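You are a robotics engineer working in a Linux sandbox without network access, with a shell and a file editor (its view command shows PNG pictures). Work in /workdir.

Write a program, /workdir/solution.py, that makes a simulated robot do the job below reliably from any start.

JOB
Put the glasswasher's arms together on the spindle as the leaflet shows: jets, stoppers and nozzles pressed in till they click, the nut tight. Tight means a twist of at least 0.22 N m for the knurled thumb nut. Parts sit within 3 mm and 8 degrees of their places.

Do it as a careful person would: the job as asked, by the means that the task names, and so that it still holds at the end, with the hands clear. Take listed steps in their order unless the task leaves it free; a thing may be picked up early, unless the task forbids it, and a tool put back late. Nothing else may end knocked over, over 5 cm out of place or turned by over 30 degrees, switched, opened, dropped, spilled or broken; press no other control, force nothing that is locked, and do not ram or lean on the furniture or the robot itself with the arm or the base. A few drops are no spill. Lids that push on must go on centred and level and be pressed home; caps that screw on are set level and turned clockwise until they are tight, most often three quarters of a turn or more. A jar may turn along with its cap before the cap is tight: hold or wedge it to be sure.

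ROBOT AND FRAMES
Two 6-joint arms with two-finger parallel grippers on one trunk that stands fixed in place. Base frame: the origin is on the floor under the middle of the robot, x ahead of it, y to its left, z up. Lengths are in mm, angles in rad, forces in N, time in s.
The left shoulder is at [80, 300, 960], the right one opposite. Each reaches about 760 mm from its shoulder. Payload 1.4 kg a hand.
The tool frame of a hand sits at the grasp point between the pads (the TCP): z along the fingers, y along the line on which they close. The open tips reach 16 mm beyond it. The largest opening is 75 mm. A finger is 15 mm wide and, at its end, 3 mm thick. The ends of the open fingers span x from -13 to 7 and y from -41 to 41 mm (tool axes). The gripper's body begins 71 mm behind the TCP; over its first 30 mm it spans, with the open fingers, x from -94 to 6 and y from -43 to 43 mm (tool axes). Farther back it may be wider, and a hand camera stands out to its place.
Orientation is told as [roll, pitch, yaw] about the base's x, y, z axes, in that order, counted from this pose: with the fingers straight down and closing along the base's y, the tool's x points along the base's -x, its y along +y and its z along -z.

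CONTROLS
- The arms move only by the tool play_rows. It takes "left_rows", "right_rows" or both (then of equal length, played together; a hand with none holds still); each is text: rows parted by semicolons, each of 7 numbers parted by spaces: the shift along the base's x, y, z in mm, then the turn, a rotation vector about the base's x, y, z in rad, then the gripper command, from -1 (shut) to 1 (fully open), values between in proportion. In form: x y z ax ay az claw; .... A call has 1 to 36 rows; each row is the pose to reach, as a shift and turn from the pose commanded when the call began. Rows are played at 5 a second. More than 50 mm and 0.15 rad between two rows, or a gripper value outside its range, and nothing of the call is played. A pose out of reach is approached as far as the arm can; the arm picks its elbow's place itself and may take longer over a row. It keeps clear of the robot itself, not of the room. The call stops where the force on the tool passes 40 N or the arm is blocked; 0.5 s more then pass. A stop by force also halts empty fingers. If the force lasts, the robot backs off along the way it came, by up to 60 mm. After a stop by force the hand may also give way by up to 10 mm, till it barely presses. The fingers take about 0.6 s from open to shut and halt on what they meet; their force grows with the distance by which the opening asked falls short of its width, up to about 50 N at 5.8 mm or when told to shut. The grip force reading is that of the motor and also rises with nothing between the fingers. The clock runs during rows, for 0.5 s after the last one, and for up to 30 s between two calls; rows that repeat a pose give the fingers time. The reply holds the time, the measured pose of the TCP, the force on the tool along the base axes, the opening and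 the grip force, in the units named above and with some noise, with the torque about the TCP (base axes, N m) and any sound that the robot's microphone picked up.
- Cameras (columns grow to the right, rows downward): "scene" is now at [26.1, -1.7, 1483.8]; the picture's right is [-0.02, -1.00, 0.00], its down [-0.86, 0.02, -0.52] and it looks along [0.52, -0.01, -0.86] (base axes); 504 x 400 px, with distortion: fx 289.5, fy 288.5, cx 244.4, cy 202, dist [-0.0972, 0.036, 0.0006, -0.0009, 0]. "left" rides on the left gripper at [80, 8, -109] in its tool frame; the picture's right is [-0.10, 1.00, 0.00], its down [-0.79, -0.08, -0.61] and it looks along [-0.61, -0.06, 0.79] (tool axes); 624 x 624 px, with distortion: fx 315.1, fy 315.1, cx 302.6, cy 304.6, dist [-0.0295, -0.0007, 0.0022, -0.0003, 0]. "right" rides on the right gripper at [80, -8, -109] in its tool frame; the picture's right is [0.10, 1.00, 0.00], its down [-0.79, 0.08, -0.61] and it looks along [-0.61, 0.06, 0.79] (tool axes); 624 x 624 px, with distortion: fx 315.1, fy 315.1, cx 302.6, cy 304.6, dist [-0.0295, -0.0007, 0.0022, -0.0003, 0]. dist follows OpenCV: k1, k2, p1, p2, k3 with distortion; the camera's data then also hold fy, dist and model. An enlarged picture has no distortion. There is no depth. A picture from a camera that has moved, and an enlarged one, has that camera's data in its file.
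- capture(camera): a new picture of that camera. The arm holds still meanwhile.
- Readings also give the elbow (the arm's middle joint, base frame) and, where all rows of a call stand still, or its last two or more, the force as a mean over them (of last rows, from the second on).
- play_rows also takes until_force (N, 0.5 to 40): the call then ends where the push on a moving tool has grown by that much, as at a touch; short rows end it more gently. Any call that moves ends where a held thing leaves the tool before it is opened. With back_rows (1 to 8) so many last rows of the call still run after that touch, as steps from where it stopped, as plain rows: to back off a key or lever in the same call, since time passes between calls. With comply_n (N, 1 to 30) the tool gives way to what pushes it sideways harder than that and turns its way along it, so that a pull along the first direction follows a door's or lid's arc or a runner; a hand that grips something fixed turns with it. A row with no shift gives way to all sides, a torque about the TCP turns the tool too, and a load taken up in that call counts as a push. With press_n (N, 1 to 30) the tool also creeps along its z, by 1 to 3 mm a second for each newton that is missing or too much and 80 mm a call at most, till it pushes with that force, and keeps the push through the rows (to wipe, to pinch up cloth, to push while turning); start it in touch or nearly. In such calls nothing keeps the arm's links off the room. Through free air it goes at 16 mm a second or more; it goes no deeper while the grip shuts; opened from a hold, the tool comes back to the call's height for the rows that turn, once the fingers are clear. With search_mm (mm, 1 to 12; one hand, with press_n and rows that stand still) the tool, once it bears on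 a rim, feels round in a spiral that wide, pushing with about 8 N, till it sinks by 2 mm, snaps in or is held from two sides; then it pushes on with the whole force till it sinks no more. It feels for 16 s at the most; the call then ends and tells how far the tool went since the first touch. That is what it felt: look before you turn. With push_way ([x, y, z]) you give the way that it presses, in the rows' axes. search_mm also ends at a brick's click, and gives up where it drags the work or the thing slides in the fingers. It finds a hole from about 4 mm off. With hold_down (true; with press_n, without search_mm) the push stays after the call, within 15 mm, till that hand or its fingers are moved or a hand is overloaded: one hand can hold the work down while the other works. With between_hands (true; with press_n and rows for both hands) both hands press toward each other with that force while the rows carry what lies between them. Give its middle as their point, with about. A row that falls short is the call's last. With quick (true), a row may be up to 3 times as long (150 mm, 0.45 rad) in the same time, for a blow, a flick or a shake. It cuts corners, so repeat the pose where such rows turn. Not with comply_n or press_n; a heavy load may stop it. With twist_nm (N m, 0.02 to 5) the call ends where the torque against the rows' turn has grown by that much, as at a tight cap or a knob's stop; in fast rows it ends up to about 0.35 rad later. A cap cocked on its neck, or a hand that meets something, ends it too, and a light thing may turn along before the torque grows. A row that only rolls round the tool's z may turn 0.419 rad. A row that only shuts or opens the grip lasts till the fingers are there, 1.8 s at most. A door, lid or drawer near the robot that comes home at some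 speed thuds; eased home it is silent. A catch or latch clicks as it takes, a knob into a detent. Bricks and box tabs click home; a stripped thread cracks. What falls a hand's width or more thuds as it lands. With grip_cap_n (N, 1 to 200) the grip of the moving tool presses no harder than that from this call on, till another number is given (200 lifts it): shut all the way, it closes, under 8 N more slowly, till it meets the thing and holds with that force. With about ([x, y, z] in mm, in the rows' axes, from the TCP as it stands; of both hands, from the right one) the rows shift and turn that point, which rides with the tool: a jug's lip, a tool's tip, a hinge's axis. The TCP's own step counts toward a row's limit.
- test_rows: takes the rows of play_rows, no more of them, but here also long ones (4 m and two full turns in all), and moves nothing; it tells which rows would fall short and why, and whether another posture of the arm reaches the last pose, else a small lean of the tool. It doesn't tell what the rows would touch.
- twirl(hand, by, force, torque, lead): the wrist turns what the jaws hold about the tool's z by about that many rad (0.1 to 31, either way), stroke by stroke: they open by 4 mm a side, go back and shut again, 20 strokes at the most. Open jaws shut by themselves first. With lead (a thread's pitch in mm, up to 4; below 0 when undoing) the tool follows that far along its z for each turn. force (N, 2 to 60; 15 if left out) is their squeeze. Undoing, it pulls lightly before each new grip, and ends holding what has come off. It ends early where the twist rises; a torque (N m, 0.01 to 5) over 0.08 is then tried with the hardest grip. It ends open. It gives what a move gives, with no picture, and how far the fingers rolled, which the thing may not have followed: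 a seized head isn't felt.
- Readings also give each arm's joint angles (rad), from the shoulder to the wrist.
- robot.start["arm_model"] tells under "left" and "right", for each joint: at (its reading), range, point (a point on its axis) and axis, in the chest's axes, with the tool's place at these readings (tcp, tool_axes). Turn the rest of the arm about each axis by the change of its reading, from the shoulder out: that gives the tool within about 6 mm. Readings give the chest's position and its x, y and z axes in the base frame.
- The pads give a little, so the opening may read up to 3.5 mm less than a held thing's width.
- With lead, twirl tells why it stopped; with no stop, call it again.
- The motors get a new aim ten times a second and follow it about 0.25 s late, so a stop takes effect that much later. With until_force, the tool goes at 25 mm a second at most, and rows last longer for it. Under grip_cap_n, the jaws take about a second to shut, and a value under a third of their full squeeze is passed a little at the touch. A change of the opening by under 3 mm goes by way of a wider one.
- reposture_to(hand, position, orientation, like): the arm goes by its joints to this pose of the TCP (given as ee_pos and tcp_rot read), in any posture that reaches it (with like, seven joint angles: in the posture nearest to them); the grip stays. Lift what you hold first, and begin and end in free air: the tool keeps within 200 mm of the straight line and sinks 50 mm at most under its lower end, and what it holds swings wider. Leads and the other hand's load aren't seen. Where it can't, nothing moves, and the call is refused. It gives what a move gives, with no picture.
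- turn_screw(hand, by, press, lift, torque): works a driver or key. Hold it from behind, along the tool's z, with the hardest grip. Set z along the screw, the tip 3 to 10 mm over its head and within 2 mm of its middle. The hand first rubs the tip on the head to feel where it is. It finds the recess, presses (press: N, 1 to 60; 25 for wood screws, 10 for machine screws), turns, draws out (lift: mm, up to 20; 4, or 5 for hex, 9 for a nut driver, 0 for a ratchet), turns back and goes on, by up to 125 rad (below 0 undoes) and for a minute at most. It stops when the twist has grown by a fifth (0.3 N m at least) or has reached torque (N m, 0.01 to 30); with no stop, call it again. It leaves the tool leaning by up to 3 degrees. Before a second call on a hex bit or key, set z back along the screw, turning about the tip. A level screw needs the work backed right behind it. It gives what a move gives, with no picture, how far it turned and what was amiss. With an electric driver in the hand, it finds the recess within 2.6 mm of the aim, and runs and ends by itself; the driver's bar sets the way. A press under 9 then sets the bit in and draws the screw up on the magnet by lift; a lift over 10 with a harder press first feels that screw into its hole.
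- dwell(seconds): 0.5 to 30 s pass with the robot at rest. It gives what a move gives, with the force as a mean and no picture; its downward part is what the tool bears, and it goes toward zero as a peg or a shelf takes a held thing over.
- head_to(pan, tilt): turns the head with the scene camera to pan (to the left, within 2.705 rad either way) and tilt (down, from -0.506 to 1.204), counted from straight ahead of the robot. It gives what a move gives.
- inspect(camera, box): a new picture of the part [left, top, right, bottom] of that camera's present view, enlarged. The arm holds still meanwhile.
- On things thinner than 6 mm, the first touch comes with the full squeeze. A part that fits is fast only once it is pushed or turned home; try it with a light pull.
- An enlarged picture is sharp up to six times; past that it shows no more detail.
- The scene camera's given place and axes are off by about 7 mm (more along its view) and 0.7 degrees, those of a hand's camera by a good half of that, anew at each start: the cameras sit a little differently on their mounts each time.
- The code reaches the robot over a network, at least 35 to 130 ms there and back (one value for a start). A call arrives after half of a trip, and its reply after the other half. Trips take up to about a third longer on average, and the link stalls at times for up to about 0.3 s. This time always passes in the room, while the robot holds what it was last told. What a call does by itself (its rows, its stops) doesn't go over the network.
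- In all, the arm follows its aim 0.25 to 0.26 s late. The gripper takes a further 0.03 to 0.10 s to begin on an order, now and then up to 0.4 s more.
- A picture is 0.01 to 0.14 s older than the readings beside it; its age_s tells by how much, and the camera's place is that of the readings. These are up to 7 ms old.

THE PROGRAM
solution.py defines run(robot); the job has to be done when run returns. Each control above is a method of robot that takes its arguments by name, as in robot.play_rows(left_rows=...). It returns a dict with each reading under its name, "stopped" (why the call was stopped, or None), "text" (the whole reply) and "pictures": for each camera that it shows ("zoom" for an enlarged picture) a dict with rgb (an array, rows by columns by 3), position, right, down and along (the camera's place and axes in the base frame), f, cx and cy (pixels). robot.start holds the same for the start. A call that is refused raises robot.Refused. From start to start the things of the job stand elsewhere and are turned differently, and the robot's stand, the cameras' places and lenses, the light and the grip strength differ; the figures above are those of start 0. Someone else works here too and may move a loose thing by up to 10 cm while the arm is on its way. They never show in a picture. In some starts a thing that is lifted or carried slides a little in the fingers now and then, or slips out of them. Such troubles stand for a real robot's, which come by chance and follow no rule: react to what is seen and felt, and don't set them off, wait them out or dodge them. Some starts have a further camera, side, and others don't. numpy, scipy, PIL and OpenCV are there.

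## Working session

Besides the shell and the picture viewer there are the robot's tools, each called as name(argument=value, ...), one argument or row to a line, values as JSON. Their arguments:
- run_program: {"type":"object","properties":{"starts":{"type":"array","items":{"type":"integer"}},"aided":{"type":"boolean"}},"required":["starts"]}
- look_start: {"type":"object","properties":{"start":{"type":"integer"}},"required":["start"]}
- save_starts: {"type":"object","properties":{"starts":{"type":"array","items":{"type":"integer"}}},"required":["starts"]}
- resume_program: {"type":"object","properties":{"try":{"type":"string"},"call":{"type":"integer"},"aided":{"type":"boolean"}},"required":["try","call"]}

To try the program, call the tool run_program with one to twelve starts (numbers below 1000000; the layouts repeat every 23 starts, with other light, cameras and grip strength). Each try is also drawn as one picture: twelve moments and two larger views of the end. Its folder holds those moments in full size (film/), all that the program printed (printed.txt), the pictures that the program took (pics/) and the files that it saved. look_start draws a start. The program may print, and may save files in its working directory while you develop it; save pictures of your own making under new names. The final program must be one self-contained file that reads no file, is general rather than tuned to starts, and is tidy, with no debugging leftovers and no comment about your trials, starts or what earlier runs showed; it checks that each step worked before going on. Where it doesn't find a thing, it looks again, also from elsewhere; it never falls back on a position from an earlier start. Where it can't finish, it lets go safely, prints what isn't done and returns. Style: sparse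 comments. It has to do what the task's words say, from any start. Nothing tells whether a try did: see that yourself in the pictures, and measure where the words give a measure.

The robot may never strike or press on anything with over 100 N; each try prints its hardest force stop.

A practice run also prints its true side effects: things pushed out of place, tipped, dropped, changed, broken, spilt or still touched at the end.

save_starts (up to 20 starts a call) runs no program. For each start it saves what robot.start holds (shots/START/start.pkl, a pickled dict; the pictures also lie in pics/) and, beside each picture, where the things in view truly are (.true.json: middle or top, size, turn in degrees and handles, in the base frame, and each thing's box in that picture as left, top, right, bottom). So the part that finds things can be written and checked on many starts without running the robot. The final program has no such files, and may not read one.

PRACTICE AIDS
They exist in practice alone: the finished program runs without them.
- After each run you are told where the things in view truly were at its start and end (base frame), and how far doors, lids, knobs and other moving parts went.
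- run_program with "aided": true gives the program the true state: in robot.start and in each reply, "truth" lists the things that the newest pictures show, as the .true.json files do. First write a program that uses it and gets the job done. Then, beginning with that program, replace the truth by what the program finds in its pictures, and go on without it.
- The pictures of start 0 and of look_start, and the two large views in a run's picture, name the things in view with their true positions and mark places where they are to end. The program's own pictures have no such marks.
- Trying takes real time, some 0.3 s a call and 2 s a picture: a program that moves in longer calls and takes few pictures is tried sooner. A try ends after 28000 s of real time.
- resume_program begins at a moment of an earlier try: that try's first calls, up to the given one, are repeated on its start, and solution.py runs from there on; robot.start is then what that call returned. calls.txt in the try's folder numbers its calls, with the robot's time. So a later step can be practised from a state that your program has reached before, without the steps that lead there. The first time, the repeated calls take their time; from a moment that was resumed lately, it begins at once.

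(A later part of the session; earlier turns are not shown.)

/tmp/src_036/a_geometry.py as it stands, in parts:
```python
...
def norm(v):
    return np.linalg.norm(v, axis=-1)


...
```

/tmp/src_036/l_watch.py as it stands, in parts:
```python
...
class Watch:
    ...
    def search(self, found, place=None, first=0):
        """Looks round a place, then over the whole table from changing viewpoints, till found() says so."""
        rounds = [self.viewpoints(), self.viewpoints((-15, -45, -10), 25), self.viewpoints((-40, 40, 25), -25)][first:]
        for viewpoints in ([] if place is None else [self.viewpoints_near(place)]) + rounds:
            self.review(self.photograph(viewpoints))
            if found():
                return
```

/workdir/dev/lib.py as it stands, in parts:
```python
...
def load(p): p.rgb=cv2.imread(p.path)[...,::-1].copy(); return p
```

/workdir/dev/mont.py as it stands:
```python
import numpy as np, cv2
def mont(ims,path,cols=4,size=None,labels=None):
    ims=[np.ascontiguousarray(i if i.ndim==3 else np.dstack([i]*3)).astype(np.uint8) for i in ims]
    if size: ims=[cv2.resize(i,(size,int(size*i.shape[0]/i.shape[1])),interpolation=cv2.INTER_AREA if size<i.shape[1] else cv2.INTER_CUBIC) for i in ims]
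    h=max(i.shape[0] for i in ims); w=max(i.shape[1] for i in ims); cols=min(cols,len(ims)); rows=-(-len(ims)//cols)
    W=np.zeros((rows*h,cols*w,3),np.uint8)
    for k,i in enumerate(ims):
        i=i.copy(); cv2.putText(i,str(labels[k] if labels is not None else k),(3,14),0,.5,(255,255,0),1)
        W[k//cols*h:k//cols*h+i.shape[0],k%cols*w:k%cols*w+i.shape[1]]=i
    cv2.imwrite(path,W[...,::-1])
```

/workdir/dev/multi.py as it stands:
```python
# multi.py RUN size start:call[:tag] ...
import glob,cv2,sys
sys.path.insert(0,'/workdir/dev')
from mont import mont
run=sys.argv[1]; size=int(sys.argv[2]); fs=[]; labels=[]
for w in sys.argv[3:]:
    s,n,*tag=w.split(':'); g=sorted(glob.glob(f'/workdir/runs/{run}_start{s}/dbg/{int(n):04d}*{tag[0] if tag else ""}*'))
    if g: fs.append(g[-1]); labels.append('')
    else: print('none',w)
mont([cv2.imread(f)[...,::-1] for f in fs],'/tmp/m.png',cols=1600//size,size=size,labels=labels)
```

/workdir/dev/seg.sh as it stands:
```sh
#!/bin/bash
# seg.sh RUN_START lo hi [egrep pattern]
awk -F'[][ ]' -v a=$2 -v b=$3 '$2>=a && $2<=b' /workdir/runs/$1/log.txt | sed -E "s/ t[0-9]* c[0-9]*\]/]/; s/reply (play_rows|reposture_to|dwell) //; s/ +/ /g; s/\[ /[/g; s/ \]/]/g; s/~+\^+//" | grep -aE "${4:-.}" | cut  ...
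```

```bash
cd /workdir && cat > dev/t_plugs.py <<'E'
import re,sys,glob,json
import numpy as np
run=sys.argv[1]; kinds=sys.argv[2].split(',')
def vecs(s): return [np.array(v.replace(',',' ').split(),float) for v in re.findall(r'\[([-\d\s.,e]+)\]',s)]
for f in sorted(glob.glob(f'/workdir/runs/{run}_start*/log.txt')):
    cur=None; st=f.split('start')[1].split('/')[0]
    for l in open(f,errors='replace'):
        m=re.match(r'\[(\d+) [^\]]*\] (.*)',l)
        if not m: continue
        n,s=int(m[1]),m[2].strip()
        if s.startswith('== fit'):
            if cur: print(cur)
            cur=f'{st}:{n} '+s.split()[2][:4] if any(k in s for k in kinds) else None; first=True
        elif cur is None: continue
        elif s.startswith('carry'): cur+=' '+' '.join(re.findall(r'[hl]-?\d+',s))
        elif s.startswith('aim') and first: v=vecs(s)[0]; cur+=f' aim({v[0]:.1f},{v[1]:.1f},{v[2]:.1f})'; first=False
        elif s.startswith('swung'): v=vecs(s); cur+=f' |S{v[0][2]:.1f}'
        elif s.startswith('pushed'): v=vecs(s); cur+=f' {s.split()[1][0]}{v[0][2]:.1f}/{v[1][2]:.0f}N'
        elif s.startswith('twist'): v=vecs(s); cur+=f' t{v[0][2]-5:.1f}'
        elif s.startswith('push'): v=vecs(s); cur+=f' P{v[0][2]:.1f}/{v[1][2]:.0f}N'
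        elif 'heard' in s: cur+=' '+re.search("'heard': '([^']*)'",s)[1].upper()
        elif s.startswith('protrusion'): v=vecs(s)[0]; cur+=f' ^{v[2]:.1f}({s.split("[")[0].split()[-1]})'; pr=True
        elif s.startswith('truth') and 'None' in s: cur+=f'={vecs(s)[0][2]:.0f}'
        elif s.startswith('press on'): cur+=' PRESS'
        elif s.startswith('!! trouble'): cur+=' !'+s[11:30]
    if cur: print(cur)
E
python3 dev/t_plugs.py 036 nozzle
```

```text
1:613 nozz !Missing(<<run_path>
1:636 nozz h45 l37 aim(0.4,0.6,0.1) |S-0.1 n0.1/3N p-1.4/6N t-3.0 |S-0.2 n-2.3/7N p-3.3/7N t-4.1 P1.1/10N P-0.2/10N ^3.2(0.91)=854 PRESS P-0.5/4N P-1.9/9N SNAP P-6.5/14N ^0.5(0.87)=851
1:686 nozz h-30 l50 aim(-0.6,-0.1,-0.9) |S-0.1 n-0.7/1N p-3.1/7N t-3.6 P1.8/7N P0.3/11N ^3.3(0.69)=854 PRESS P0.4/6N P-1.4/9N SNAP P-6.3/11N ^-0.7(0.87)=851
1:732 nozz h105 l-1 !Missing(<<run_path> h45 l-34 !Trouble('no way to  h-18 l47 h-12 l44 h45 l-34
1:814 nozz h-30 l11 aim(2.2,0.1,0.7) |S0.0 n-0.5/3N p-2.9/8N t-4.3 P2.3/5N SNAP P-1.9/11N ^0.7(0.95)=851 !Trouble('no way to  h-30 l-2 h40 l14 h105 l-31
1:901 nozz h-30 l47 aim(-0.3,-0.2,-0.2) |S-0.7 n-0.4/2N p-1.7/3N t-1.5 |S-0.7 n-0.5/1N p-1.5/3N t-1.4 |S-0.8 n-0.5/1N p-1.3/2N t-1.6 |S-1.9 n-1.1/1N p-1.5/3N t-3.2 |S0.3 n0.2/2N p-2.4/6N t-3.2 |S-1.1 n-1.1/2N p-2.7/5N t-3.5 |S-2.9 n-1.9/-0N p-2.8/2N t-3.9 P1.0/5N P-0.3/7N ^3.1(0.83)=851 PRESS P0.2/5N P0.8/8N SNAP P-2.8/12N ^-1.6(0.82)=851
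17:753 nozz h30 l20 aim(0.9,0.1,-0.1) |S0.5 n0.4/3N p-3.0/10N t-3.0 |S0.8 n-0.0/4N p-0.7/5N t-1.5 |S-0.8 n-0.4/2N p-4.1/8N P3.1/6N P1.5/10N ^3.5(0.82)=751 PRESS P-0.3/5N P-3.8/8N P-4.9/10N SNAP ^-1.1(0.44)=751
17:816 nozz h30 l38 aim(0.8,-1.8,-1.1) |S-0.2 n0.5/2N p-1.3/4N t-1.0 |S-0.4 n-0.9/5N p-2.5/6N t-3.1 |S-2.4 n-0.9/1N p-2.8/0N t-3.8 P-0.3/6N P-1.7/10N ^2.4(0.55)=854 PRESS P-1.0/5N SNAP P-4.8/9N ^0.4(0.78)=852
17:882 nozz h-45 l29 aim(0.2,-0.1,0.2) |S-0.5 n-0.3/3N p-1.9/6N t-2.9 |S-0.2 n0.1/3N p-3.0/8N t-3.2 |S-0.3 n-0.0/3N p-1.1/5N t-2.3 |S-0.6 n-0.3/2N p-1.4/5N t-2.7 |S0.1 n0.4/3N p-2.1/8N t-3.0 |S-0.1 n-0.2/3N p-1.4/6N t-2.9 |S-0.0 n0.3/2N p-0.8/6N t-2.2 |S1.1 n1.3/3N p0.2/8N t0.5 !Trouble('it does no h-60 l32
17:995 nozz h-45 l12 aim(1.6,-1.2,0.8) |S-0.5 n-0.6/2N p-2.4/6N t-3.5 P1.9/8N SNAP P-2.4/11N ^0.1(0.90)=851 h30 l-19
17:1047 nozz h-30 l49 aim(-0.9,-0.4,-0.9) |S-1.7 n-1.1/1N p-2.2/3N t-4.1 P0.5/8N P-1.7/10N ^2.2(0.87)=851 PRESS P-1.7/5N P-3.2/6N SNAP P-3.5/12N ^-0.4(0.90)=851
2:834 nozz h30 l11 aim(-0.0,0.5,0.0) |S-0.0 n-0.4/3N p-3.0/7N t-4.0 P2.2/5N SNAP P-1.5/11N ^-0.1(0.88)=851
2:860 nozz h30 l38 aim(-0.4,1.9,-0.1) |S-0.6 n-0.3/2N p-2.7/5N t-3.7 P0.9/9N SNAP P-3.2/10N ^-0.0(0.78)=851
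2:885 nozz h30 l11 aim(1.6,0.2,0.6) |S0.0 n-1.1/2N p-3.9/7N P2.6/5N SNAP P-2.0/11N ^0.6(0.90)=851
2:909 nozz h15 l51 aim(-0.8,2.0,-0.8) |S-1.3 n-1.0/2N p-2.8/7N t-2.8 |S0.4 n-0.7/2N p-2.1/6N t-2.1 |S-1.1 n-1.3/2N p-3.1/6N t-3.1 |S-1.1 n-1.2/2N p-1.6/3N t-1.6 |S-0.4 n-0.4/1N p-2.4/5N t-2.4 |S-0.8 n-3.9/7N P-0.4/10N SNAP P-4.2/10N ^-0.3(0.81)=851
5:555 nozz h15 l11 aim(2.3,0.3,0.8) |S-1.1 n-0.9/3N p-3.9/9N P2.1/8N SNAP P-1.6/12N ^1.2(0.86)=851
5:580 nozz h15 l21 aim(2.2,0.3,0.8) |S0.4 n0.5/2N p-0.9/7N t-0.6 |S1.0 n1.3/3N p-0.9/7N t-0.1 |S1.0 n1.2/3N p0.3/4N t-0.1 |S1.4 n1.4/3N p-0.5/8N t0.4 |S0.7 n0.5/3N p-0.7/5N t-1.8 |S1.4 n0.7/9N p-0.8/11N t0.8 |S0.1 n0.3/3N p-1.0/5N t-2.3 |S-0.0 n0.1/3N p-1.3/6N t-2.3 !Trouble('it does no h60 l23
5:692 nozz h15 l11 aim(2.5,1.2,1.2) |S-0.7 n-0.9/3N p-1.6/4N t-3.6 P3.0/5N P1.3/9N ^3.8(0.55)=855 PRESS P-2.1/6N P-2.8/2N P-3.8/5N ^1.5(0.27)=854 PRESS P-0.7/5N P-2.6/8N P-3.2/11N ^1.8(0.26)=854
5:754 nozz h15 l20 aim(1.8,0.7,0.2) |S-0.9 n-1.2/4N p-3.6/10N P2.6/8N SNAP P-0.9/13N ^0.7(0.89)=851
5:783 nozz h15 l47 aim(-0.2,0.0,-0.5) |S-0.5 n-0.8/2N p-2.2/5N t-3.4 |S-1.1 n-2.3/7N p-3.5/8N P0.9/9N P-1.4/11N SNAP ^0.6(0.82)=854
```

```bash
cd /workdir && python3 dev/t_plugs.py 036 jet,stopper | cut -c1-230
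```

```text
0:133 blue h30 l23 aim(0.3,0.1,0.0) |S-4.8 SNAP P-1.1/5N ^-0.1(0.96)=801
0:157 blue h15 l30 aim(0.7,-0.1,0.2) |S0.7 SNAP n-6.3/1N ^-0.3(0.96)=801
0:185 blue h15 l13 aim(1.4,-0.6,0.4) |S-1.4 n-6.2/0N SNAP P-1.4/5N ^-0.3(0.98)=801
0:212 blue h30 l30 aim(0.9,0.1,0.6) |S-5.6 SNAP P-0.9/4N ^-0.3(0.96)=801
0:233 yell h15 l31 aim(0.8,-0.3,0.1) |S-6.3 SNAP P-1.2/3N ^-0.2(0.93)=801
0:258 yell h30 l39 aim(1.2,-0.2,0.5) |S0.5 n0.9/1N p-1.0/5N t-0.3 |S-1.2 n-5.5/2N SNAP P-1.2/7N ^-0.4(0.97)=801
0:292 stop h15 l12 aim(1.2,-0.4,0.0) |S-4.8 SNAP P-1.0/4N ^-0.4(0.91)=800
0:315 stop h45 l39 aim(1.6,0.1,0.5) |S-2.1 n-5.8/0N SNAP P-1.6/4N ^0.9(0.91)=800
1:123 blue h30 l31 aim(0.0,0.5,0.0) |S-5.7 P-0.6/5N P-1.9/10N ^1.0(0.94)=803 PRESS SNAP P-1.4/5N ^-0.2(0.97)=801
1:158 blue h-30 l21 aim(0.8,-0.4,0.2) |S-0.8 SNAP n-6.3/1N ^-0.1(0.95)=801
1:184 blue h30 l23 aim(0.5,0.2,0.4) |S-6.0 SNAP P-1.3/4N ^-0.1(0.95)=801
1:210 blue h30 l49 h30 l54 aim(0.3,0.1,-0.2) |S-4.4 P-2.5/8N P-0.6/10N ^1.1(0.89)=803 PRESS SNAP P-1.6/4N ^-0.1(0.96)=801
1:246 yell h30 l22 aim(0.2,0.3,0.1) |S-4.5 SNAP P-0.7/3N ^-0.0(0.96)=801
1:271 yell h30 l52 aim(1.1,-0.5,1.3) |S-2.8 n-6.5/1N P-2.4/6N P-1.0/11N ^1.1(0.87)=803 PRESS SNAP P-1.5/5N ^-0.3(0.96)=801
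1:311 stop h15 l20 aim(0.5,-0.7,-0.3) |S-3.0 n-5.8/1N SNAP P-1.0/10N ^-0.6(0.78)=800 h60 l29
1:356 stop h-15 l12 aim(1.9,-1.2,0.5) |S-0.7 n-6.4/2N SNAP P-1.1/4N ^-0.1(0.89)=800
11:141 blue h30 l22 aim(0.9,-0.1,0.2) |S-1.1 SNAP n-6.4/1N ^-0.2(0.95)=801
11:165 blue h-30 l22 aim(0.2,-0.9,0.3) |S-4.9 SNAP P-1.4/5N ^-0.1(0.95)=801
11:189 blue h30 l22 aim(0.6,0.6,0.3) |S-4.1 SNAP P-0.8/5N ^-0.1(0.96)=801
11:215 blue h45 l40 aim(0.1,1.3,0.7) |S-1.9 SNAP n-6.6/1N ^-0.5(0.96)=801
11:237 yell h15 l16 aim(0.7,0.4,0.2) |S-1.3 SNAP n-6.9/1N ^-0.4(0.97)=801
11:260 yell h30 l54 h30 l50 aim(0.8,0.1,0.3) |S-5.7 SNAP P-1.6/5N ^-0.3(0.87)=801
11:285 stop h15 l12 aim(0.8,0.0,0.4) |S-1.6 SNAP n-6.8/1N ^-0.7(0.52)=800
11:306 stop h45 l49 aim(0.8,-0.0,0.6) |S-4.1 SNAP P-2.2/4N ^1.1(0.68)=800
15:258 blue h30 l30 aim(1.5,1.7,1.3) |S-0.6 SNAP n-6.4/2N ^-0.3(0.96)=801
15:283 blue h-15 l31 aim(0.3,-0.0,0.1) |S-3.9 P-1.0/5N SNAP P-2.4/9N POP ^1.1(0.82)=803 PRESS SNAP P-0.8/5N ^-0.2(0.97)=801
15:322 blue !Trouble('it lies ot
15:330 blue !Missing(<<run_path>
15:354 blue !Trouble('it lies ot
15:362 blue h30 l40 aim(-1.4,0.4,-0.7) |S-1.8 n-2.5/-0N p-4.1/1N SNAP P-2.0/5N ^-0.1(0.87)=801
15:390 yell h30 l22 aim(1.9,2.1,1.3) |S-0.5 n-5.6/2N SNAP P-0.6/6N ^-0.0(0.21)=801 h60 l50
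15:435 blue h-15 l12 aim(0.5,0.1,0.5) |S-1.6 SNAP n-7.0/1N ^-0.5(0.95)=801 h50 l-1 h45 l-37
15:504 yell h-15 l12 aim(0.4,0.3,0.3) |S-1.7 n-5.6/2N SNAP P-0.6/3N ^0.0(0.94)=801
15:527 stop h15 l22 aim(1.8,1.4,0.6) |S-3.4 n-5.9/1N SNAP P-0.1/5N ^0.0(0.80)=800 h45 l20
15:573 stop h-15 l12 aim(0.9,0.3,0.2) |S-3.7 SNAP P-1.4/4N ^-0.6(0.81)=800
17:124 blue h30 l22 aim(0.0,0.7,0.1) |S-2.3 n-6.4/1N SNAP P-1.7/5N ^-0.1(0.96)=801
17:148 blue h-30 l22 aim(-0.3,-0.5,-0.2) |S-3.7 SNAP P-1.1/5N ^-0.1(0.96)=801
17:172 blue h30 l22 aim(-0.8,0.5,-0.4) |S-3.1 SNAP n-6.5/1N ^-0.3(0.96)=801
17:199 blue h45 l40 aim(0.0,-0.2,-0.5) |S-3.8 SNAP P-1.5/4N ^-0.7(0.95)=801
17:222 yell h15 l12 aim(0.5,0.6,0.2) |S-3.9 SNAP P-1.4/4N ^-0.1(0.96)=801
17:246 yell h-15 l13 aim(0.8,-0.7,0.4) |S-6.4 SNAP P-1.0/5N ^-0.4(0.96)=801
17:270 stop h15 l13 aim(1.8,0.8,0.4) |S-2.6 n-6.7/1N SNAP P-1.8/5N ^-0.2(0.86)=800
17:296 stop h45 l45 THUD !Missing(<<run_path> h-40 l-34 h30 l-37
17:373 stop h-15 l12 aim(1.8,-0.7,0.3) |S-4.0 SNAP P-1.8/4N ^-0.2(0.93)=800
2:181 blue h15 l22 aim(0.2,0.5,-0.1) |S-3.0 n-5.5/1N SNAP P-0.5/7N ^-0.3(0.89)=801
2:209 blue h-30 l31 aim(0.8,-1.3,0.8) |S-6.0 SNAP P-2.0/4N ^-0.1(0.96)=801
2:234 yell h15 l12 aim(1.1,1.0,0.3) |S0.5 SNAP n-7.3/1N ^-0.5(0.96)=801
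2:259 yell h-30 l22 aim(1.1,-0.5,0.3) |S-3.4 n-5.7/0N SNAP P-1.3/6N ^-0.1(0.96)=801 h-0 l-31
2:306 blue h15 l13 aim(0.9,0.6,0.2) |S-1.5 SNAP n-8.6/2N ^-0.5(0.91)=801 !Missing(<<run_path> h-60 l-34
2:369 blue h-30 l22 aim(0.8,-0.6,0.3) |S-5.0 SNAP P-0.8/6N ^-0.1(0.94)=801 h-50 l-7 h-45 l-16 !Missing(<<run_path> h-0 l-1 !Missing(<<run_path>
2:479 stop h15 l12 aim(0.8,1.4,-0.1) |S-2.8 SNAP n-8.2/2N ^-0.3(0.74)=800 h-30 l-37
2:524 stop h-30 l29 aim(0.8,-0.7,-0.1) |S-2.9 n-7.3/-0N SNAP P-1.8/2N ^-0.7(0.93)=800
4:182 blue h30 l13 aim(2.8,0.7,1.1) |S-3.0 SNAP n-7.5/1N ^-0.2(0.96)=801
4:208 blue h15 l23 aim(1.7,0.2,0.9) |S-6.6 SNAP P-2.2/4N ^-0.4(0.96)=801
4:234 blue h15 l12 aim(2.5,0.3,1.2) |S-2.5 SNAP n-7.1/1N ^-0.5(0.97)=801
4:255 yell h15 l12 aim(1.1,-0.4,0.4) |S-6.1 SNAP P-1.0/4N ^-0.1(0.97)=801
4:276 yell h45 l31 aim(0.5,0.3,0.4) |S-6.9 P-1.6/2N P-3.9/9N ^-0.4(0.97)=801 h-40 l-13 h150 l-37
4:343 blue h-30 l23 aim(1.5,0.3,0.5) SNAP |S-7.1 ^0.0(0.96)=801
4:367 stop h15 l12 aim(2.4,0.4,0.5) |S-6.1 SNAP P-1.0/3N ^0.2(0.90)=800 !Missing(<<run_path>
4:416 stop h45 l37 aim(2.0,1.3,1.6) |S-3.4 n-3.3/1N p-7.7/1N P-3.1/5N P-4.4/7N ^-0.1(0.90)=801
5:126 blue h-0 l1 aim(1.2,1.7,0.7) |S-6.2 SNAP P-1.7/4N ^0.2(0.93)=801
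5:151 blue h30 l1 aim(1.4,1.8,0.8) |S-5.7 SNAP P-1.9/4N ^-0.1(0.94)=801
5:173 blue h-0 l31 aim(-0.5,0.2,-0.3) |S0.3 n-0.1/10N p-0.6/9N t-0.1 |S-1.2 SNAP n-6.9/4N ^-0.1(0.95)=801
5:207 blue h30 l31 aim(-0.1,0.2,-0.1) |S-3.7 P-0.3/2N P-1.8/10N ^0.9(0.88)=803 PRESS SNAP P-1.8/10N ^0.2(0.95)=801
5:245 yell h0 l0 aim(0.9,0.2,0.6) |S-6.2 SNAP P-1.6/4N ^0.1(0.96)=801
5:266 yell h30 l31 aim(0.0,0.7,0.4) SNAP |S-6.0 ^-0.2(0.93)=801
5:287 stop h-0 l12 aim(0.9,0.2,0.0) |S-6.2 SNAP P-1.0/3N ^-0.4(0.92)=800
5:309 stop h30 l10 aim(2.0,0.7,0.7) |S-0.2 SNAP n-5.8/1N ^1.1(0.94)=800
7:133 blue h30 l24 aim(0.3,0.6,0.2) |S-2.6 n-5.6/2N SNAP P-1.4/5N ^-0.1(0.97)=801
7:159 blue !Trouble('no way to  h0 l31
7:181 blue h15 l31 aim(1.2,0.5,0.9) |S-6.0 P-0.8/5N P-3.1/10N ^1.1(0.91)=803 PRESS SNAP ^-0.2(0.96)=801
7:214 blue h30 l22 aim(0.7,0.4,0.4) |S-2.0 n-5.8/1N SNAP P-1.2/3N ^0.1(0.96)=801
7:240 blue h45 l40 aim(0.3,0.6,0.6) |S-5.8 SNAP P-1.5/4N ^-0.1(0.93)=801
7:261 yell h15 l11 aim(0.3,0.4,0.3) SNAP |S-7.0 ^-0.3(0.99)=801 !Trouble('no way to  h-15 l22 h30 l23
7:320 yell h-15 l22 aim(0.4,-0.3,0.0) |S-4.3 SNAP P-0.8/5N ^-0.3(0.91)=801
7:345 stop h15 l12 aim(0.5,0.2,0.1) |S-6.7 SNAP P-1.3/5N ^-0.5(0.94)=800
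7:370 stop h30 l45 aim(1.8,0.2,1.0) |S-2.7 n-2.1/2N p-7.8/1N SNAP P-2.3/8N POP ^-0.5(0.73)=800
9:145 blue !Missing(<<run_path>
9:178 blue h15 l22 aim(0.7,1.1,0.3) |S-2.4 n-6.2/1N SNAP P-1.3/4N ^-0.2(0.93)=801
9:204 blue h15 l40 aim(0.3,1.1,-0.2) |S-3.8 SNAP P-1.5/2N ^-0.4(0.95)=801
9:225 yell !Missing(<<run_path>
9:248 yell h0 l12 aim(0.6,-0.3,0.1) |S-3.5 SNAP n-6.9/0N ^-0.2(0.97)=801 h-45 l-37
9:292 blue h15 l13 aim(0.3,0.7,0.1) |S-1.8 SNAP n-6.9/1N ^-0.6(0.95)=801 !Missing(<<run_path> !Missing(<<run_path> !Missing(<<run_path> !Missing(<<run_path>
```

```bash
cd /workdir && cat > dev/t_aim.py <<'E'
import re,sys,glob
import numpy as np
np.set_printoptions(precision=1,suppress=True)
run=sys.argv[1]
def vecs(s): return [np.array(v.replace(',',' ').split(),float) for v in re.findall(r'\[([-\d\s.,e]+)\]',s)]
R=[]
for f in sorted(glob.glob(f'/workdir/runs/{run}_start*/log.txt')):
    st=int(f.split('start')[1].split('/')[0]); aims=[]; homes=[]
    for l in open(f,errors='replace'):
        m=re.match(r'\[(\d+) [^\]]*\] (.*)',l)
        if not m: continue
        n,s=int(m[1]),m[2].strip()
        if s.startswith('aim'): sh=vecs(s)[0]
        if s.startswith('truth') and re.search('jet|nozzle|stopper',s):
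            v=vecs(s); kind=s.split()[1]; h,le=map(float,re.search(r'h(-?\d+) l(-?\d+)',s).groups())
            if 'None' in s:
                if v[0][2] in(800,801,851,852): homes.append((kind,v[1],v[0]))
            else: aims.append((n,kind,v[0],v[1],v[2],h,le,sh,'left' in s))
    for n,kind,t,b,seat,h,le,sh,left in aims:
        H=[x[2] for x in homes if x[0]==kind and np.linalg.norm(x[1]-seat)<1 and np.linalg.norm(x[2][:2]-seat[:2])<14]
        if not H or np.linalg.norm(t[:2]-seat[:2])>16: continue
        home=H[-1].copy(); home[2]={'nozzle':851,'stopper':799.9}.get(kind,801.45)
        e=(t-home)-b; c,s_=np.cos(np.radians(h)),np.sin(np.radians(h))
        R.append((st,n,kind=='nozzle',le,left,e[0]*c+e[1]*s_,-e[0]*s_+e[1]*c,e[2],sh[0]*c+sh[1]*s_,sh[2]))
R=np.array(R,float)
for nz in (0,1):
    for st in np.unique(R[:,0]):
        r=R[(R[:,0]==st)&(R[:,2]==nz)]
        if len(r): print('nozzle' if nz else 'jets',int(st),len(r),'err ahead,side,up',r[:,5:8].mean(0),'sd',r[:,5:8].std(0),'shift',r[:,8:].mean(0))
    r=R[R[:,2]==nz]; print('ALL',r[:,5:8].mean(0),r[:,5:8].std(0),'corr',np.corrcoef(r[:,[3,5,7,8]].T)[1].round(2),np.polyfit(r[:,8],r[:,5],1))
    for lo,hi in((-5,15),(15,26),(26,42),(42,60)):
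        q=r[(r[:,3]>lo)&(r[:,3]<=hi)]; print('  lean',lo,hi,len(q),q[:,5:].mean(0),q[:,5:].std(0))
E
python3 dev/t_aim.py 036; W=160 dev/seg.sh 036_start4 290 298;  W=160 dev/seg.sh 036_start4 430 442 | grep -v line_up
```

```text
jets 0 9 err ahead,side,up [ 1.6 -0.1 -0. ] sd [0.9 0.3 0.3] shift [0.8 0.3]
jets 1 8 err ahead,side,up [1.4 0.2 0.1] sd [0.9 0.3 0.5] shift [0.7 0.3]
jets 2 8 err ahead,side,up [ 0.8 -0.4  0.7] sd [0.7 0.5 0.7] shift [1.  0.2]
jets 4 8 err ahead,side,up [ 1.2  0.2 -0.5] sd [0.9 0.7 0.5] shift [1.8 0.8]
jets 5 9 err ahead,side,up [ 1.5 -0.1 -0.3] sd [0.6 0.3 0.8] shift [0.8 0.3]
jets 7 8 err ahead,side,up [ 1.5 -0.  -0.3] sd [0.4 0.4 0.3] shift [0.8 0.4]
jets 9 4 err ahead,side,up [0.5 0.  0.4] sd [0.5 0.2 0.6] shift [0.6 0. ]
jets 11 8 err ahead,side,up [ 1.1 -0.1 -0. ] sd [0.5 0.4 0.5] shift [0.8 0.4]
jets 15 5 err ahead,side,up [ 1.3 -0.2 -0.8] sd [0.6 0.5 0.4] shift [1.2 0.6]
jets 17 8 err ahead,side,up [ 0.8 -0.2  0. ] sd [0.7 0.5 0.3] shift [0.7 0. ]
ALL [ 1.2 -0.1 -0.1] [0.8 0.5 0.6] corr [ 0.   1.  -0.4  0.2] [0.2 1. ]
  lean -5 15 27 [ 1.3 -0.2 -0.1  1.2  0.4] [0.7 0.5 0.8 0.7 0.3]
  lean 15 26 22 [ 1.1 -0.1 -0.1  0.7  0.2] [0.6 0.4 0.4 0.5 0.3]
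  lean 26 42 21 [ 1.3  0.  -0.2  0.7  0.4] [1.  0.4 0.7 0.7 0.5]
  lean 42 60 5 [1.2 0.1 0.4 0.8 0.6] [0.7 0.4 0.2 0.4 0.5]
nozzle 1 3 err ahead,side,up [ 1.1 -0.2  0.1] sd [0.7 0.3 0.2] shift [ 0.2 -0.1]
nozzle 2 9 err ahead,side,up [ 1.1 -0.3  0.6] sd [0.8 0.4 0.4] shift [ 0.1 -0.3]
nozzle 5 2 err ahead,side,up [ 1.1  0.1 -0.3] sd [0.3 0.2 0.5] shift [2.1 0.5]
nozzle 17 12 err ahead,side,up [ 1.5 -0.  -0.4] sd [0.8 0.4 0.6] shift [ 0.8 -0.2]
ALL [ 1.3 -0.1  0. ] [0.8 0.4 0.7] corr [ 0.4  1.  -0.4  0.1] [0.1 1.2]
  lean -5 15 4 [ 0.4 -0.1  0.3  1.5  0.5] [0.8 0.2 0.8 0.8 0.3]
  lean 15 26 1 [0.8 0.3 0.2 1.9 0.2] [0. 0. 0. 0. 0.]
  lean 26 42 14 [ 1.4  0.  -0.4  0.7 -0.1] [0.8 0.4 0.5 0.6 0.4]
  lean 42 60 7 [ 1.7 -0.5  0.5 -0.2 -0.6] [0.3 0.3 0.3 0.2 0.2]
[290] lower 20.60 [-1.04 0.13 20.39] [-0.29 0.04 -0.16] F [-4.5 -2.89 0.]
[291] lower 13.60 [0.05 0.59 13.61] [-0.22 -0.06 -0.19] F [5.2 4.16 -0.12]
[292] hold yellow jet 0.74 [0.33 -0.14 -0.23] [-0.12 0.07 -0.05]
[292] aim 0.79 [0.53 0.34 0.39]
[292] truth yellow jet right [546.0, 68.0, 814.0] 1 149.00 believed [1.3 1.35 12.99] seat [538.61 67.84 790.9] tool T[535.3 65. 829.3] h45 l31 stand []
[292] line_up [-0.18 0. 0.4] height 7.39
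[293] swung 0 [-0.01 0.12 -6.88] F [-1.4 -0.5 0.2]
[293] entered yellow jet right T[534.3 64.1 816.1] h45 l29 0 nudge [-0.01 0.12 -6.88]
[294] push 5 [-0.83 -0.5 -1.59] [1.79 1.22 2.5]
[295] push 9 [-1.36 -0.88 -3.93] [-1.32 -0.46 9.08]
[430] lower 14 [-1.08 -1.41 10.15] [-0.51 0.53 -0.78] F [4.27 3.61 -0.17]
[431] wider 0.60 0.60
[431] hold stopper 0.60 [0.22 -0.04 -0.11] [0.08 -0.22 -0.07]
[431] aim 0.72 [1.99 1.27 1.56]
[431] truth stopper right [545.0, 98.0, 808.0] 1 -106.00 believed [-1.4 -1.4 8.48] seat [538.74 100.84 790.5] tool T[533.3 95.4 825.2] h44 l37 stand []
[434] swung 0 [-0.57 -0.82 -3.41] F [-4. -3.1 1.2]
[435] pushed nudge [-0.35 -0.77 -3.28] F [3.86 3.55 0.79]
[436] pushed push [-2.58 -2.65 -7.69] F [4.01 3.66 1.07]
[436] entered stopper right T[532.4 94. 816.] h45 l37 0 twist [-2.58 -2.65 -7.69]
[437] push 5 [-1.09 -1.35 -3.07] [-1.55 -1.65 5.33]
[438] push 9 [-1.95 -2.07 -4.4] [3.68 2.86 6.92]
[442] protrusion stopper 0.63 0.90 [0. -0.01 -0.1] clicked False
[442] truth stopper right [546.0, 99.0, 801.0] 0 -107.00 believed None seat [538.74 100.84 790.5] tool T[534.7 96.5 850.2] h45 l38 stand []
[442] == fit sleeve [538.15 -48.16 793.5] 0.41
[442] grip right sleeve@[343.6 -20.1 739.9] yaw0.0 tilt0.1 T[340.5 -23.1 771.1] h45 l22 open 39.00 lift [0. 0. 40.]
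```

```bash
cd /workdir && python3 - <<'E'
import json,glob,re
import numpy as np
np.set_printoptions(precision=1,suppress=True)
def vecs(s): return [np.array(v.replace(',',' ').split(),float) for v in re.findall(r'\[([-\d\s.,e]+)\]',s)]
R=[]
for f in sorted(glob.glob(f'/workdir/runs/036_start*/log.txt')):
    st=int(f.split('start')[1].split('/')[0]); S=None
    for g in glob.glob(f'/workdir/shots/{st}/pics/*.true.json'):
        d=json.load(open(g)); T=d if isinstance(d,list) else next(v for v in d.values() if isinstance(v,list))
        for t in T:
            if 'stand' in t['name'] or 'spindle' in t['name']: S=t
    if st==0: print(S)
    if S is None: print('no stand',st); continue
    c=np.array(S.get('centre') or S.get('top'))
    for l in open(f,errors='replace'):
        m=re.match(r'\[(\d+) [^\]]*\] (.*)',l)
        if not m: continue
        n,s=int(m[1]),m[2].strip()
        if s.startswith('aim'): sh=vecs(s)[0]
        if s.startswith('truth') and not re.search('jet|nozzle|stopper',s):
            v=vecs(s); h,le=map(float,re.search(r'h(-?\d+) l(-?\d+)',s).groups())
            e=v[0][:2]-c[:2]-v[1][:2]; cs,sn=np.cos(np.radians(h)),np.sin(np.radians(h))
            if np.linalg.norm(e)<9: R.append((s.split()[1],st,le,e[0]*cs+e[1]*sn,-e[0]*sn+e[1]*cs,sh[0]*cs+sh[1]*sn,sh[2]))
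for k in('bush','wash','sleeve','rinse','nut'):
    r=np.array([x[1:] for x in R if x[0]==k]); print(k,len(r),r[:,1:].mean(0),r[:,1:].std(0), r[:,2])
E
python3 dev/t_plugs.py 036 bush,arm,sleeve,nut | cut -c1-200 | grep -v "|S-[4-9].[0-9]$" | head -60
```

```text
None
no stand 0
no stand 1
no stand 11
no stand 15
no stand 17
no stand 2
no stand 4
no stand 5
no stand 7
no stand 9
0:79 wash !Missing(<<run_path>
0:106 wash h-89 l45 aim(0.0,0.0,0.0) |S-5.2 t-6.9
0:408 nut h30 l29 aim(0.1,0.1,0.1) |S-5.3 t-4.1 !Trouble('out of rea !Trouble('out of rea !Trouble('out of rea !Trouble('out of rea !Trouble('out of rea !Trouble('out of rea !Trouble('out of rea !Trou
1:56 bush h-30 l30 aim(0.6,0.5,0.1) |S-5.5 h45 l41
1:97 wash h-90 l38 aim(-0.0,0.0,0.0) |S-3.4 n-12.8/-1N
1:450 nut h-30 l29 aim(0.6,-0.0,0.4) |S-2.1 n-5.9/1N t-4.7
11:56 bush h30 l30 aim(-0.1,0.4,0.1) |S-10.0 h45 l20 h15 l20
11:376 bush h-30 l31 !Missing(<<run_path>
11:415 bush h-30 l31 aim(-0.3,-0.3,-0.1) |S-2.7 n-12.2/0N
11:436 nut h-30 l29 aim(0.0,-0.0,-0.0) |S0.4 n-5.5/1N t-4.0 !Trouble('out of rea !Trouble('out of rea !Trouble('out of rea !Trouble('out of rea !Trouble('out of rea !Trouble('out of rea !Trouble('out 
15:55 bush h-30 l31 aim(0.7,0.6,0.2) |S-3.5 h-41 l17 !Missing(<<run_path> !Missing(<<run_path> !Trouble('stopped on !Trouble('it lies ot !Trouble('no way to  h0 l55 !Missing(<<run_path>
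15:234 wash h-90 l38 aim(0.0,0.0,0.0) |S-1.1 n-12.2/-0N
15:597 slee h-30 l30 aim(0.7,0.8,0.1) |S-2.4 n-10.1/0N
15:620 rins h-7 l22 aim(-0.1,0.1,-0.0) |S-1.7 n-9.9/-1N
15:643 bush h-30 l31 aim(0.7,0.3,0.3) |S-5.8 !Missing(<<run_path> !Missing(<<run_path> !Missing(<<run_path> !Missing(<<run_path>
17:56 bush h-30 l31 aim(0.2,0.4,-0.1) |S-2.2 n-13.1/0N h-15 l47
17:98 wash h91 l38 aim(0.0,-0.0,0.0) |S-1.6 n-12.3/-1N
17:395 slee !Missing(<<run_path>
17:422 slee !Trouble('the hand d
17:460 rins !Trouble('no way to  h-0 l22
17:481 rins h-12 l29 aim(0.4,-0.1,0.2) |S-2.8 n-11.7/-1N
17:532 nut h30 l29 aim(0.4,-0.5,-0.0) |S-4.6 t-4.7
2:56 bush h30 l29 aim(-0.3,0.2,-0.2) |S-4.9 h-30 l-13 !Trouble('no way to  h-53 l50 h-15 l29 h45 l-1
2:573 rins !Trouble('no way to  h0 l38
2:594 rins h18 l28 aim(-0.1,0.8,0.2) |S-1.6 n-3.6/-0N
2:624 bush h-30 l38 aim(0.5,0.5,0.2) |S-3.4 n-14.8/0N
2:648 nut h30 l29 aim(0.3,0.5,0.4) |S-6.7 t-5.3
4:56 bush h30 l28 aim(-0.2,0.1,-0.1) |S-4.2 !Missing(<<run_path> h45 l41 h-0 l47
4:155 wash h-90 l45 aim(0.0,0.0,0.0) |S-2.5 n-2.3/0N p-8.4/-0N t-2.2
4:463 rins h-25 l52 aim(0.5,0.8,0.2) |S-2.2 n-6.5/-1N
4:491 bush h-30 l39 aim(0.7,0.6,0.2) |S-1.5 n-9.9/-0N
4:513 nut h30 l21 aim(0.3,-0.2,-0.0) |S-4.7 t-2.8 !Trouble('out of rea !Trouble('out of rea !Trouble('out of rea !Trouble('out of rea !Trouble('out of rea !Trouble('out of rea !Trouble('out of rea !Tr
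5:56 bush h15 l37 aim(-0.1,0.1,-0.2) |S-6.6 h105 l-34
5:99 wash h90 l30 aim(-0.0,0.0,0.0) |S-6.6 t-3.1
5:381 bush h-45 l50 aim(-0.2,-0.1,-0.1) |S-3.4 n-6.4/-1N t-7.8
5:410 nut h15 l29 aim(0.1,0.4,0.2) |S-0.5 n-5.4/-1N t-4.5
7:56 bush h-30 l31 aim(-0.6,-0.1,-0.5) |S-2.3 n-12.6/1N t-9.4 h45 l-1
7:105 wash h-79 l38 aim(0.0,0.0,-0.0) |S0.4 n-14.1/-1N
7:394 slee h-30 l30 aim(0.1,0.7,-0.2) |S-10.6
7:446 bush !Missing(<<run_path>
7:477 bush !Missing(<<run_path>
7:509 bush !Missing(<<run_path>
7:541 bush !Missing(<<run_path>
7:573 bush !Missing(<<run_path>
7:605 bush !Missing(<<run_path>
7:635 bush !Missing(<<run_path>
7:665 bush !Missing(<<run_path>
7:696 bush !Missing(<<run_path>
7:730 bush !Missing(<<run_path>
7:760 bush !Missing(<<run_path>
9:56 bush h15 l30 aim(0.3,0.2,0.2) |S-5.5 h45 l2 h30 l11Traceback (most recent call last):
  File "<stdin>", line 25, in <module>
IndexError: too many indices for array: array is 1-dimensional, but 2 were indexed
```

```bash
cd /workdir && head -c 600 shots/5/pics/000_scene.true.json; echo; W=170 dev/seg.sh 036_start7 446 480 | grep -v stage | head -30; python3 dev/multi.py 036 420 7:449 7:453 7:480 7:484 2>&1 | tail -3; ls runs/036_start7/dbg | awk -F_ '$1>=446 && $1<490'
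```

```text
{"time_s": 0.0, "things": [{"name": "plastic wash arm", "centre": [589.0, 39.0, 753.0], "size": [334.0, 44.0, 26.0], "yaw": -166.0, "tilt": 0, "foot_top_z": [740.0, 766.0], "box": [184, 131, 222, 213]}, {"name": "spacer sleeve", "centre": [642.0, 196.0, 755.0], "size": [25.0, 25.0, 30.0], "yaw": 6.0, "tilt": 0, "foot_top_z": [740.0, 770.0], "box": [148, 154, 157, 166]}, {"name": "steel rinse arm", "centre": [441.0, 142.0, 751.0], "size": [270.0, 34.0, 23.0], "yaw": 179.0, "tilt": 0, "foot_top_z": [740.0, 763.0], "box": [164, 174, 176, 258]}, {"name": "bearing bush", "centre": [377.0, 229.0, 74
[446] measure rinse arm@[547.5 -7.6 823.5] yaw-0.6 tilt0.0 0.80 [0.56 -0.84 0.05] [-0.01 0.07 0.1] True
[446] == fit bush [547.48 -7.58 841.5] 3.74
[446] grip left bush@[747.8 376. 740.] yaw0.0 tilt0.2 T[740.4 376. 756.9] h-0 l52 open 46.00 lift [0. 0. 40.]
[449] measure bush@[747.8 376. 740.] yaw0.0 tilt0.2 0.84 [-0.88 0.22 -1.] [-0.18 0.38 0.] True
[452] at grasp [0.4 -0.22 0.32] [0.38 -0. 0.28]
[453] other 0.45 0.51
[453] measure bush@[746.9 376.2 739.] yaw-0.0 tilt0.6 0.45 [-0.1 0.13 -0.05] [-0.29 0.3 0.] False
[453] !! trouble Missing(<<run_path>.Thing object at 0x7fcc59186200>) 
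[453] !! recover Missing bush@[746.9 376.2 739.] yaw-0.0 tilt0.6
[477] review bush@[747.7 376. 740.2] yaw-0.0 tilt0.0 0.78 lacking []
[477] == fit bush [547.48 -7.58 841.5] 5.71
[477] grip left bush@[747.7 376. 740.2] yaw-0.0 tilt0.0 T[740.2 376. 757.] h-0 l52 open 46.00 lift [0. 0. 40.]
[480] measure bush@[747.7 376. 740.2] yaw-0.0 tilt0.0 0.82 [-0.78 0.14 -1.01] [-0.12 0.32 0.] True
none 7:484
0446_07_measure.jpg
0449_08_measure.jpg
0453_09_measure.jpg
0480_10_measure.jpg
0486_11_measure.jpg
```

```bash
cd /workdir && python3 dev/multi.py 036 500 7:449 7:453 2>&1 | tail -3; cat src/i_finding.py
```

```text
class Overhead:
    """What several pictures agree on, seen from above."""

    CELL = 2.5

    def __init__(self, pictures, low=(230, -800), high=(880, 720)):
        self.pictures = pictures
        self.xs, self.ys = (np.arange(a, b, self.CELL) for a, b in zip(low, high))
        self.grid = np.stack(np.broadcast_arrays(self.xs[:, None], self.ys, TABLE), -1)

    def colours(self, heights, names, hiding=()):
        """For each colour, how much the places at these heights show of it."""
        points = self.grid.copy()
        points[..., 2] = heights
        total, weights = np.zeros((len(names),) + points.shape[:2]), np.full(points.shape[:2], 1e-4)
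        for picture in self.pictures:
            pixels = picture.project(points)
            rays = picture.eye - points
            seen = picture.shows(pixels) & (picture.local(points)[..., 2] > 40)
            seen &= sample(covered(picture, hiding, 3), pixels) == 0
            weight = rays[seen][:, 2] / norm(rays[seen]) ** 2
            rgb = sample(picture.rgb, pixels)[seen]
            weights[seen] += weight
            for layer, name in zip(total, names):
                layer[seen] += weight * likeness(rgb, name, picture.white)
        return dict(zip(names, (total / weights).astype(np.float32)))

    def stencil(self, kind, yaw):
        """Positive on a thing's footprint and negative in a band round it."""
        half = int((kind.radius + 20) / self.CELL)
        inside = np.zeros((2 * half + 1,) * 2, np.uint8)
        solids = [box((0, 45), kind.half[1] * vec(-1, 1), (0, 1), None)] if kind is LEAFLET else kind.solids[:2]
        for solid in solids:
            corners = apply(level((0, 0, 0), yaw), solid.points)[:, 1::-1] / self.CELL + half
            cv2.fillConvexPoly(inside, cv2.convexHull((corners * 8).round().astype(np.int32)), 1, shift=3)
        distance = cv2.distanceTransform(1 - inside, cv2.DIST_L2, 3) * self.CELL
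        band = (distance > 4) & (distance < 15)
        if kind is LEAFLET:
            band[half + 12:] = False
        return (inside / inside.sum() - band / band.sum()).astype(np.float32)

    def places(self, kind, layer, count):
        """The likeliest places of a kind of thing, best first, as level poses."""
        span = {STAND: 90, RACK: 90, LEAFLET: 24}.get(kind, 0 if kind.round else 90)
        yaws = np.arange(-span, span + 1, 3) * DEG
        best, best_yaw = np.full(layer.shape, -1., np.float32), np.zeros(layer.shape)
        for yaw in yaws:
            score = cv2.filter2D(layer, -1, self.stencil(kind, yaw), borderType=cv2.BORDER_CONSTANT)
            best_yaw[score > best] = yaw
            best = np.maximum(best, score)
        if kind.round:
            best[np.hypot(self.grid[..., 0] - 60, np.abs(self.grid[..., 1]) - 300) > 745] = -1
        peaks = np.argwhere((best == ndimage.maximum_filter(best, 7 if kind.round else 15)) & (best > .12))
        peaks = sorted(map(tuple, peaks), key=lambda cell: -best[cell])[:count]
        return [(level(self.grid[cell], best_yaw[cell]), best[cell]) for cell in peaks]


def slack(kind, pose, shift, height=.7):
    """How far a thing may lie from this pose of rest: shift, then turn."""
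    if not kind.round:
        return vec(shift, shift, height, height / 200, height / 200, .05)
    if abs(pose[2, 2]) < .7:
        return vec(shift, shift, height, .06, .06, .3)
    tilt = .1 if pose[2, 3] > TABLE + 9 and pose[2, 2] > 0 else .01
    return vec(shift, shift, height + 10 * tilt, tilt, tilt, .001)


def rests(kind, place, scene):
    """The poses in which a round part may rest near a place, the usual ones first."""
    under = scene.ground(place[None])[0]
    grounds = sorted(set(scene.ground(place + circle(9, 0))) | {under}, key=lambda ground: abs(ground - under))
    feet = [np.r_[place[:2], ground] for ground in grounds]
    poses = [level(foot - kind.stem * UP) for foot in feet if kind.stem and foot[2] > TABLE + 10]
    poses += [level(foot) for foot in feet]
    if kind.stem or kind is NUT:
        poses.append(flipped(kind, level(feet[0])))
    if kind is not BUSH:
        poses += [resting(kind, feet[0], yaw, np.pi / 2) for yaw in np.arange(0, 180 if kind is SLEEVE else 360, 36) * DEG]
    return poses


def tumbles(kind, place, scene):
    """The poses in which an arm may lie along a level pose: any side up, on the table or propped on other things."""
    foot, yaw = np.r_[apply(place, kind.centre)[:2], TABLE], yaw_of(place)
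    poses = [resting(kind, foot, yaw, roll=roll * DEG) for roll in (0, 180, 90, -90)]

    def propped(pitch):
        pose = resting(kind, foot, yaw, pitch)
        points = apply(pose, np.linspace((-kind.half[0], 0, 8), (kind.half[0], 0, 8), 60))
        lift = next((lift for lift in range(0, 110, 4) if scene.clearance(points + lift * UP, table=False) > 6), 110)
        return pose[2, 3] + lift, pitch, lift

    _, pitch, lift = min(map(propped, np.arange(-30, 31, 3) * DEG))
    if pitch or lift:
        poses += [resting(kind, foot + lift * UP, yaw, pitch, roll * DEG) for roll in (0, 180, 90, -90)]
    return poses


def filling(views, kind, pose):
    """Share of the thing's silhouettes that has its colour."""
    points = apply(pose, kind.centre + .7 * (kind.skin[kind.skin[:, 2] > kind.waist[0]] - kind.centre))
    if kind is NUT:
        points = apply(pose, circle(12, kind.height))
    shares = []
    for picture, hiding in views:
        pixels = picture.project(points)
        keep = picture.shows(pixels) & in_sight(picture, points, hiding)
        if keep.any():
            shares.append(likeness(sample(picture.rgb, pixels[keep][None]), kind.colour, picture.white).mean())
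    return np.mean(shares) if shares else 0.


def identify_long(kind, place, scene, pictures, height):
    views = scene.views(pictures, apply(place, kind.centre), kind.radius * .7, 8)
    best = fit_pose(views, kind.solids, place, slack(kind, place, 8, height), (9, 6, 4, 2, 1.5))[:2]
    if kind in PARTS and best[1] < .56 and height < 3:
        spread = vec(8, 8, 8, 0, 0, 0) * np.eye(6)
        spread[3:, 3:] = level((0, 0, 0), yaw_of(place))[:3, :3] * vec(.25, .06, .06)
        for start in tumbles(kind, place, scene):
            pose, share, _ = fit_pose(views, kind.solids, start, spread @ spread.T, (12, 8, 5, 3, 2, 1.5), kind.centre)
            note("  tumble", Thing(kind, start), "->", Thing(kind, pose), share)  #dev
            if share > best[1] + .02:
                best = pose, share
    return best


def identify(kind, place, scene, pictures, height=.7):
    """The pose of rest near a place that best fits the pictures, and how well it does."""
    if not kind.round:
        return identify_long(kind, place, scene, pictures, height)
    middle = apply(place, kind.centre)
    views = scene.views(pictures, np.r_[middle[:2], scene.ground(middle[None])[0] + kind.height / 2], kind.radius + 3)
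    best, best_share = place, 0.
    for start in rests(kind, middle, scene):
        if best_share > .8 and abs(start[2, 2]) < .7 <= abs(best[2, 2]):
            break
        spread = slack(kind, start, 4, height)
        pose, share, _ = fit_pose(views, kind.solids, start, spread, (5, 3, 1.5), kind.centre)
        share -= .01 * ((apply(pose, kind.centre) - apply(start, kind.centre))[2] / spread[2]) ** 2
        share -= .04 * (start[2, 2] < .7)
        if share > best_share and filling(views, kind, pose) > .4:
            best, best_share = pose, share
        elif best_share == 0 and abs(start[2, 2]) < .7 and filling(views, kind, pose) < .2:
            break
    return best, best_share


def find_things(scene, overhead, kinds, height=.7):
    """Adds to the scene what it lacks of these kinds, as far as the pictures show it."""
    def add(kind, layer):
        missing = kind.count - len(scene.of(kind))
        found = []
        for place, score in overhead.places(kind, layer, missing + 2 + 2 * kind.round):
            if kind is LEAFLET:
                place = place @ LEAFLET_LEAN
            elif any(thing.distance(place[None, :3, 3] + {RACK: 24, STAND: 14}.get(thing.kind, 10) * UP)[0] < 2
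                     for thing in scene.things if kind.round or thing.kind is not STAND):
                continue
            pose, share = identify(kind, place, scene, overhead.pictures, height)
            found.append((share + score / 2, share, Thing(kind, pose)))
            if sum(share > .5 for _, share, _ in found) >= missing:
                break
        for _, share, thing in sorted(found, key=lambda entry: -entry[0]):
            apart = all(norm(thing.middle - other.middle) > 12 for other in scene.things)
            if share > (.42 if kind.colour in ("grey", "white", "black") else .25) and apart and len(scene.of(kind)) < kind.count:
                thing.share = share  #dev
                scene.things.append(thing)

    def hiding(supports):
        return [(thing.kind.solids if supports or thing.kind not in (STAND, RACK) else thing.kind.solids[2:], thing.pose)
                for thing in scene.things]

    lacking = [kind for kind in kinds if len(scene.of(kind)) < kind.count]
    for kind in lacking:
        if not kind.round:
            for top in {STAND: [5], RACK: [20], LEAFLET: [5]}.get(kind, [16, 40, 70] if height < 3 else [16]):
                if not scene.of(kind):
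                    add(kind, overhead.colours(TABLE + top, [kind.colour], hiding(top < 30))[kind.colour])
    for kind in lacking:
        if kind.round:
            heights = scene.ground(overhead.grid) + (17 if kind is NUT else 11)
            add(kind, overhead.colours(heights, [kind.colour], hiding(kind in (NUT, BUSH)))[kind.colour])


def levelling(scene):
    """The change of frame that sets the things' feet on a level table."""
    feet = np.array([thing.pose[:3, 3] for thing in scene.things
                     if thing.upright and thing.kind not in (LEAFLET, PLATFORM)])
    ground = np.array([TABLE if not thing.kind.round else scene.ground(thing.pose[None, :3, 3])[0]
                       for thing in scene.things if thing.upright and thing.kind not in (LEAFLET, PLATFORM)])
    centre = feet.mean(0)
    basis, off = np.c_[np.ones(len(feet)), (feet - centre)[:, :2]], feet[:, 2] - ground
    plane = vec(np.median(off), 0, 0)
    for tolerance in (4, 2, 1, 1):
        weights = 4 * (ground < TABLE + 10) / (1 + ((basis @ plane - off) / tolerance) ** 2) ** 2
        plane = np.linalg.solve(basis.T * weights @ basis + np.diag([1e-3, 4e4, 4e4]), basis.T @ (weights * off))
    rotation = tip_onto(unit(vec(-plane[1], -plane[2], 1)), UP)
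    return frame(rotation, centre - rotation @ centre - plane[0] * UP)
```

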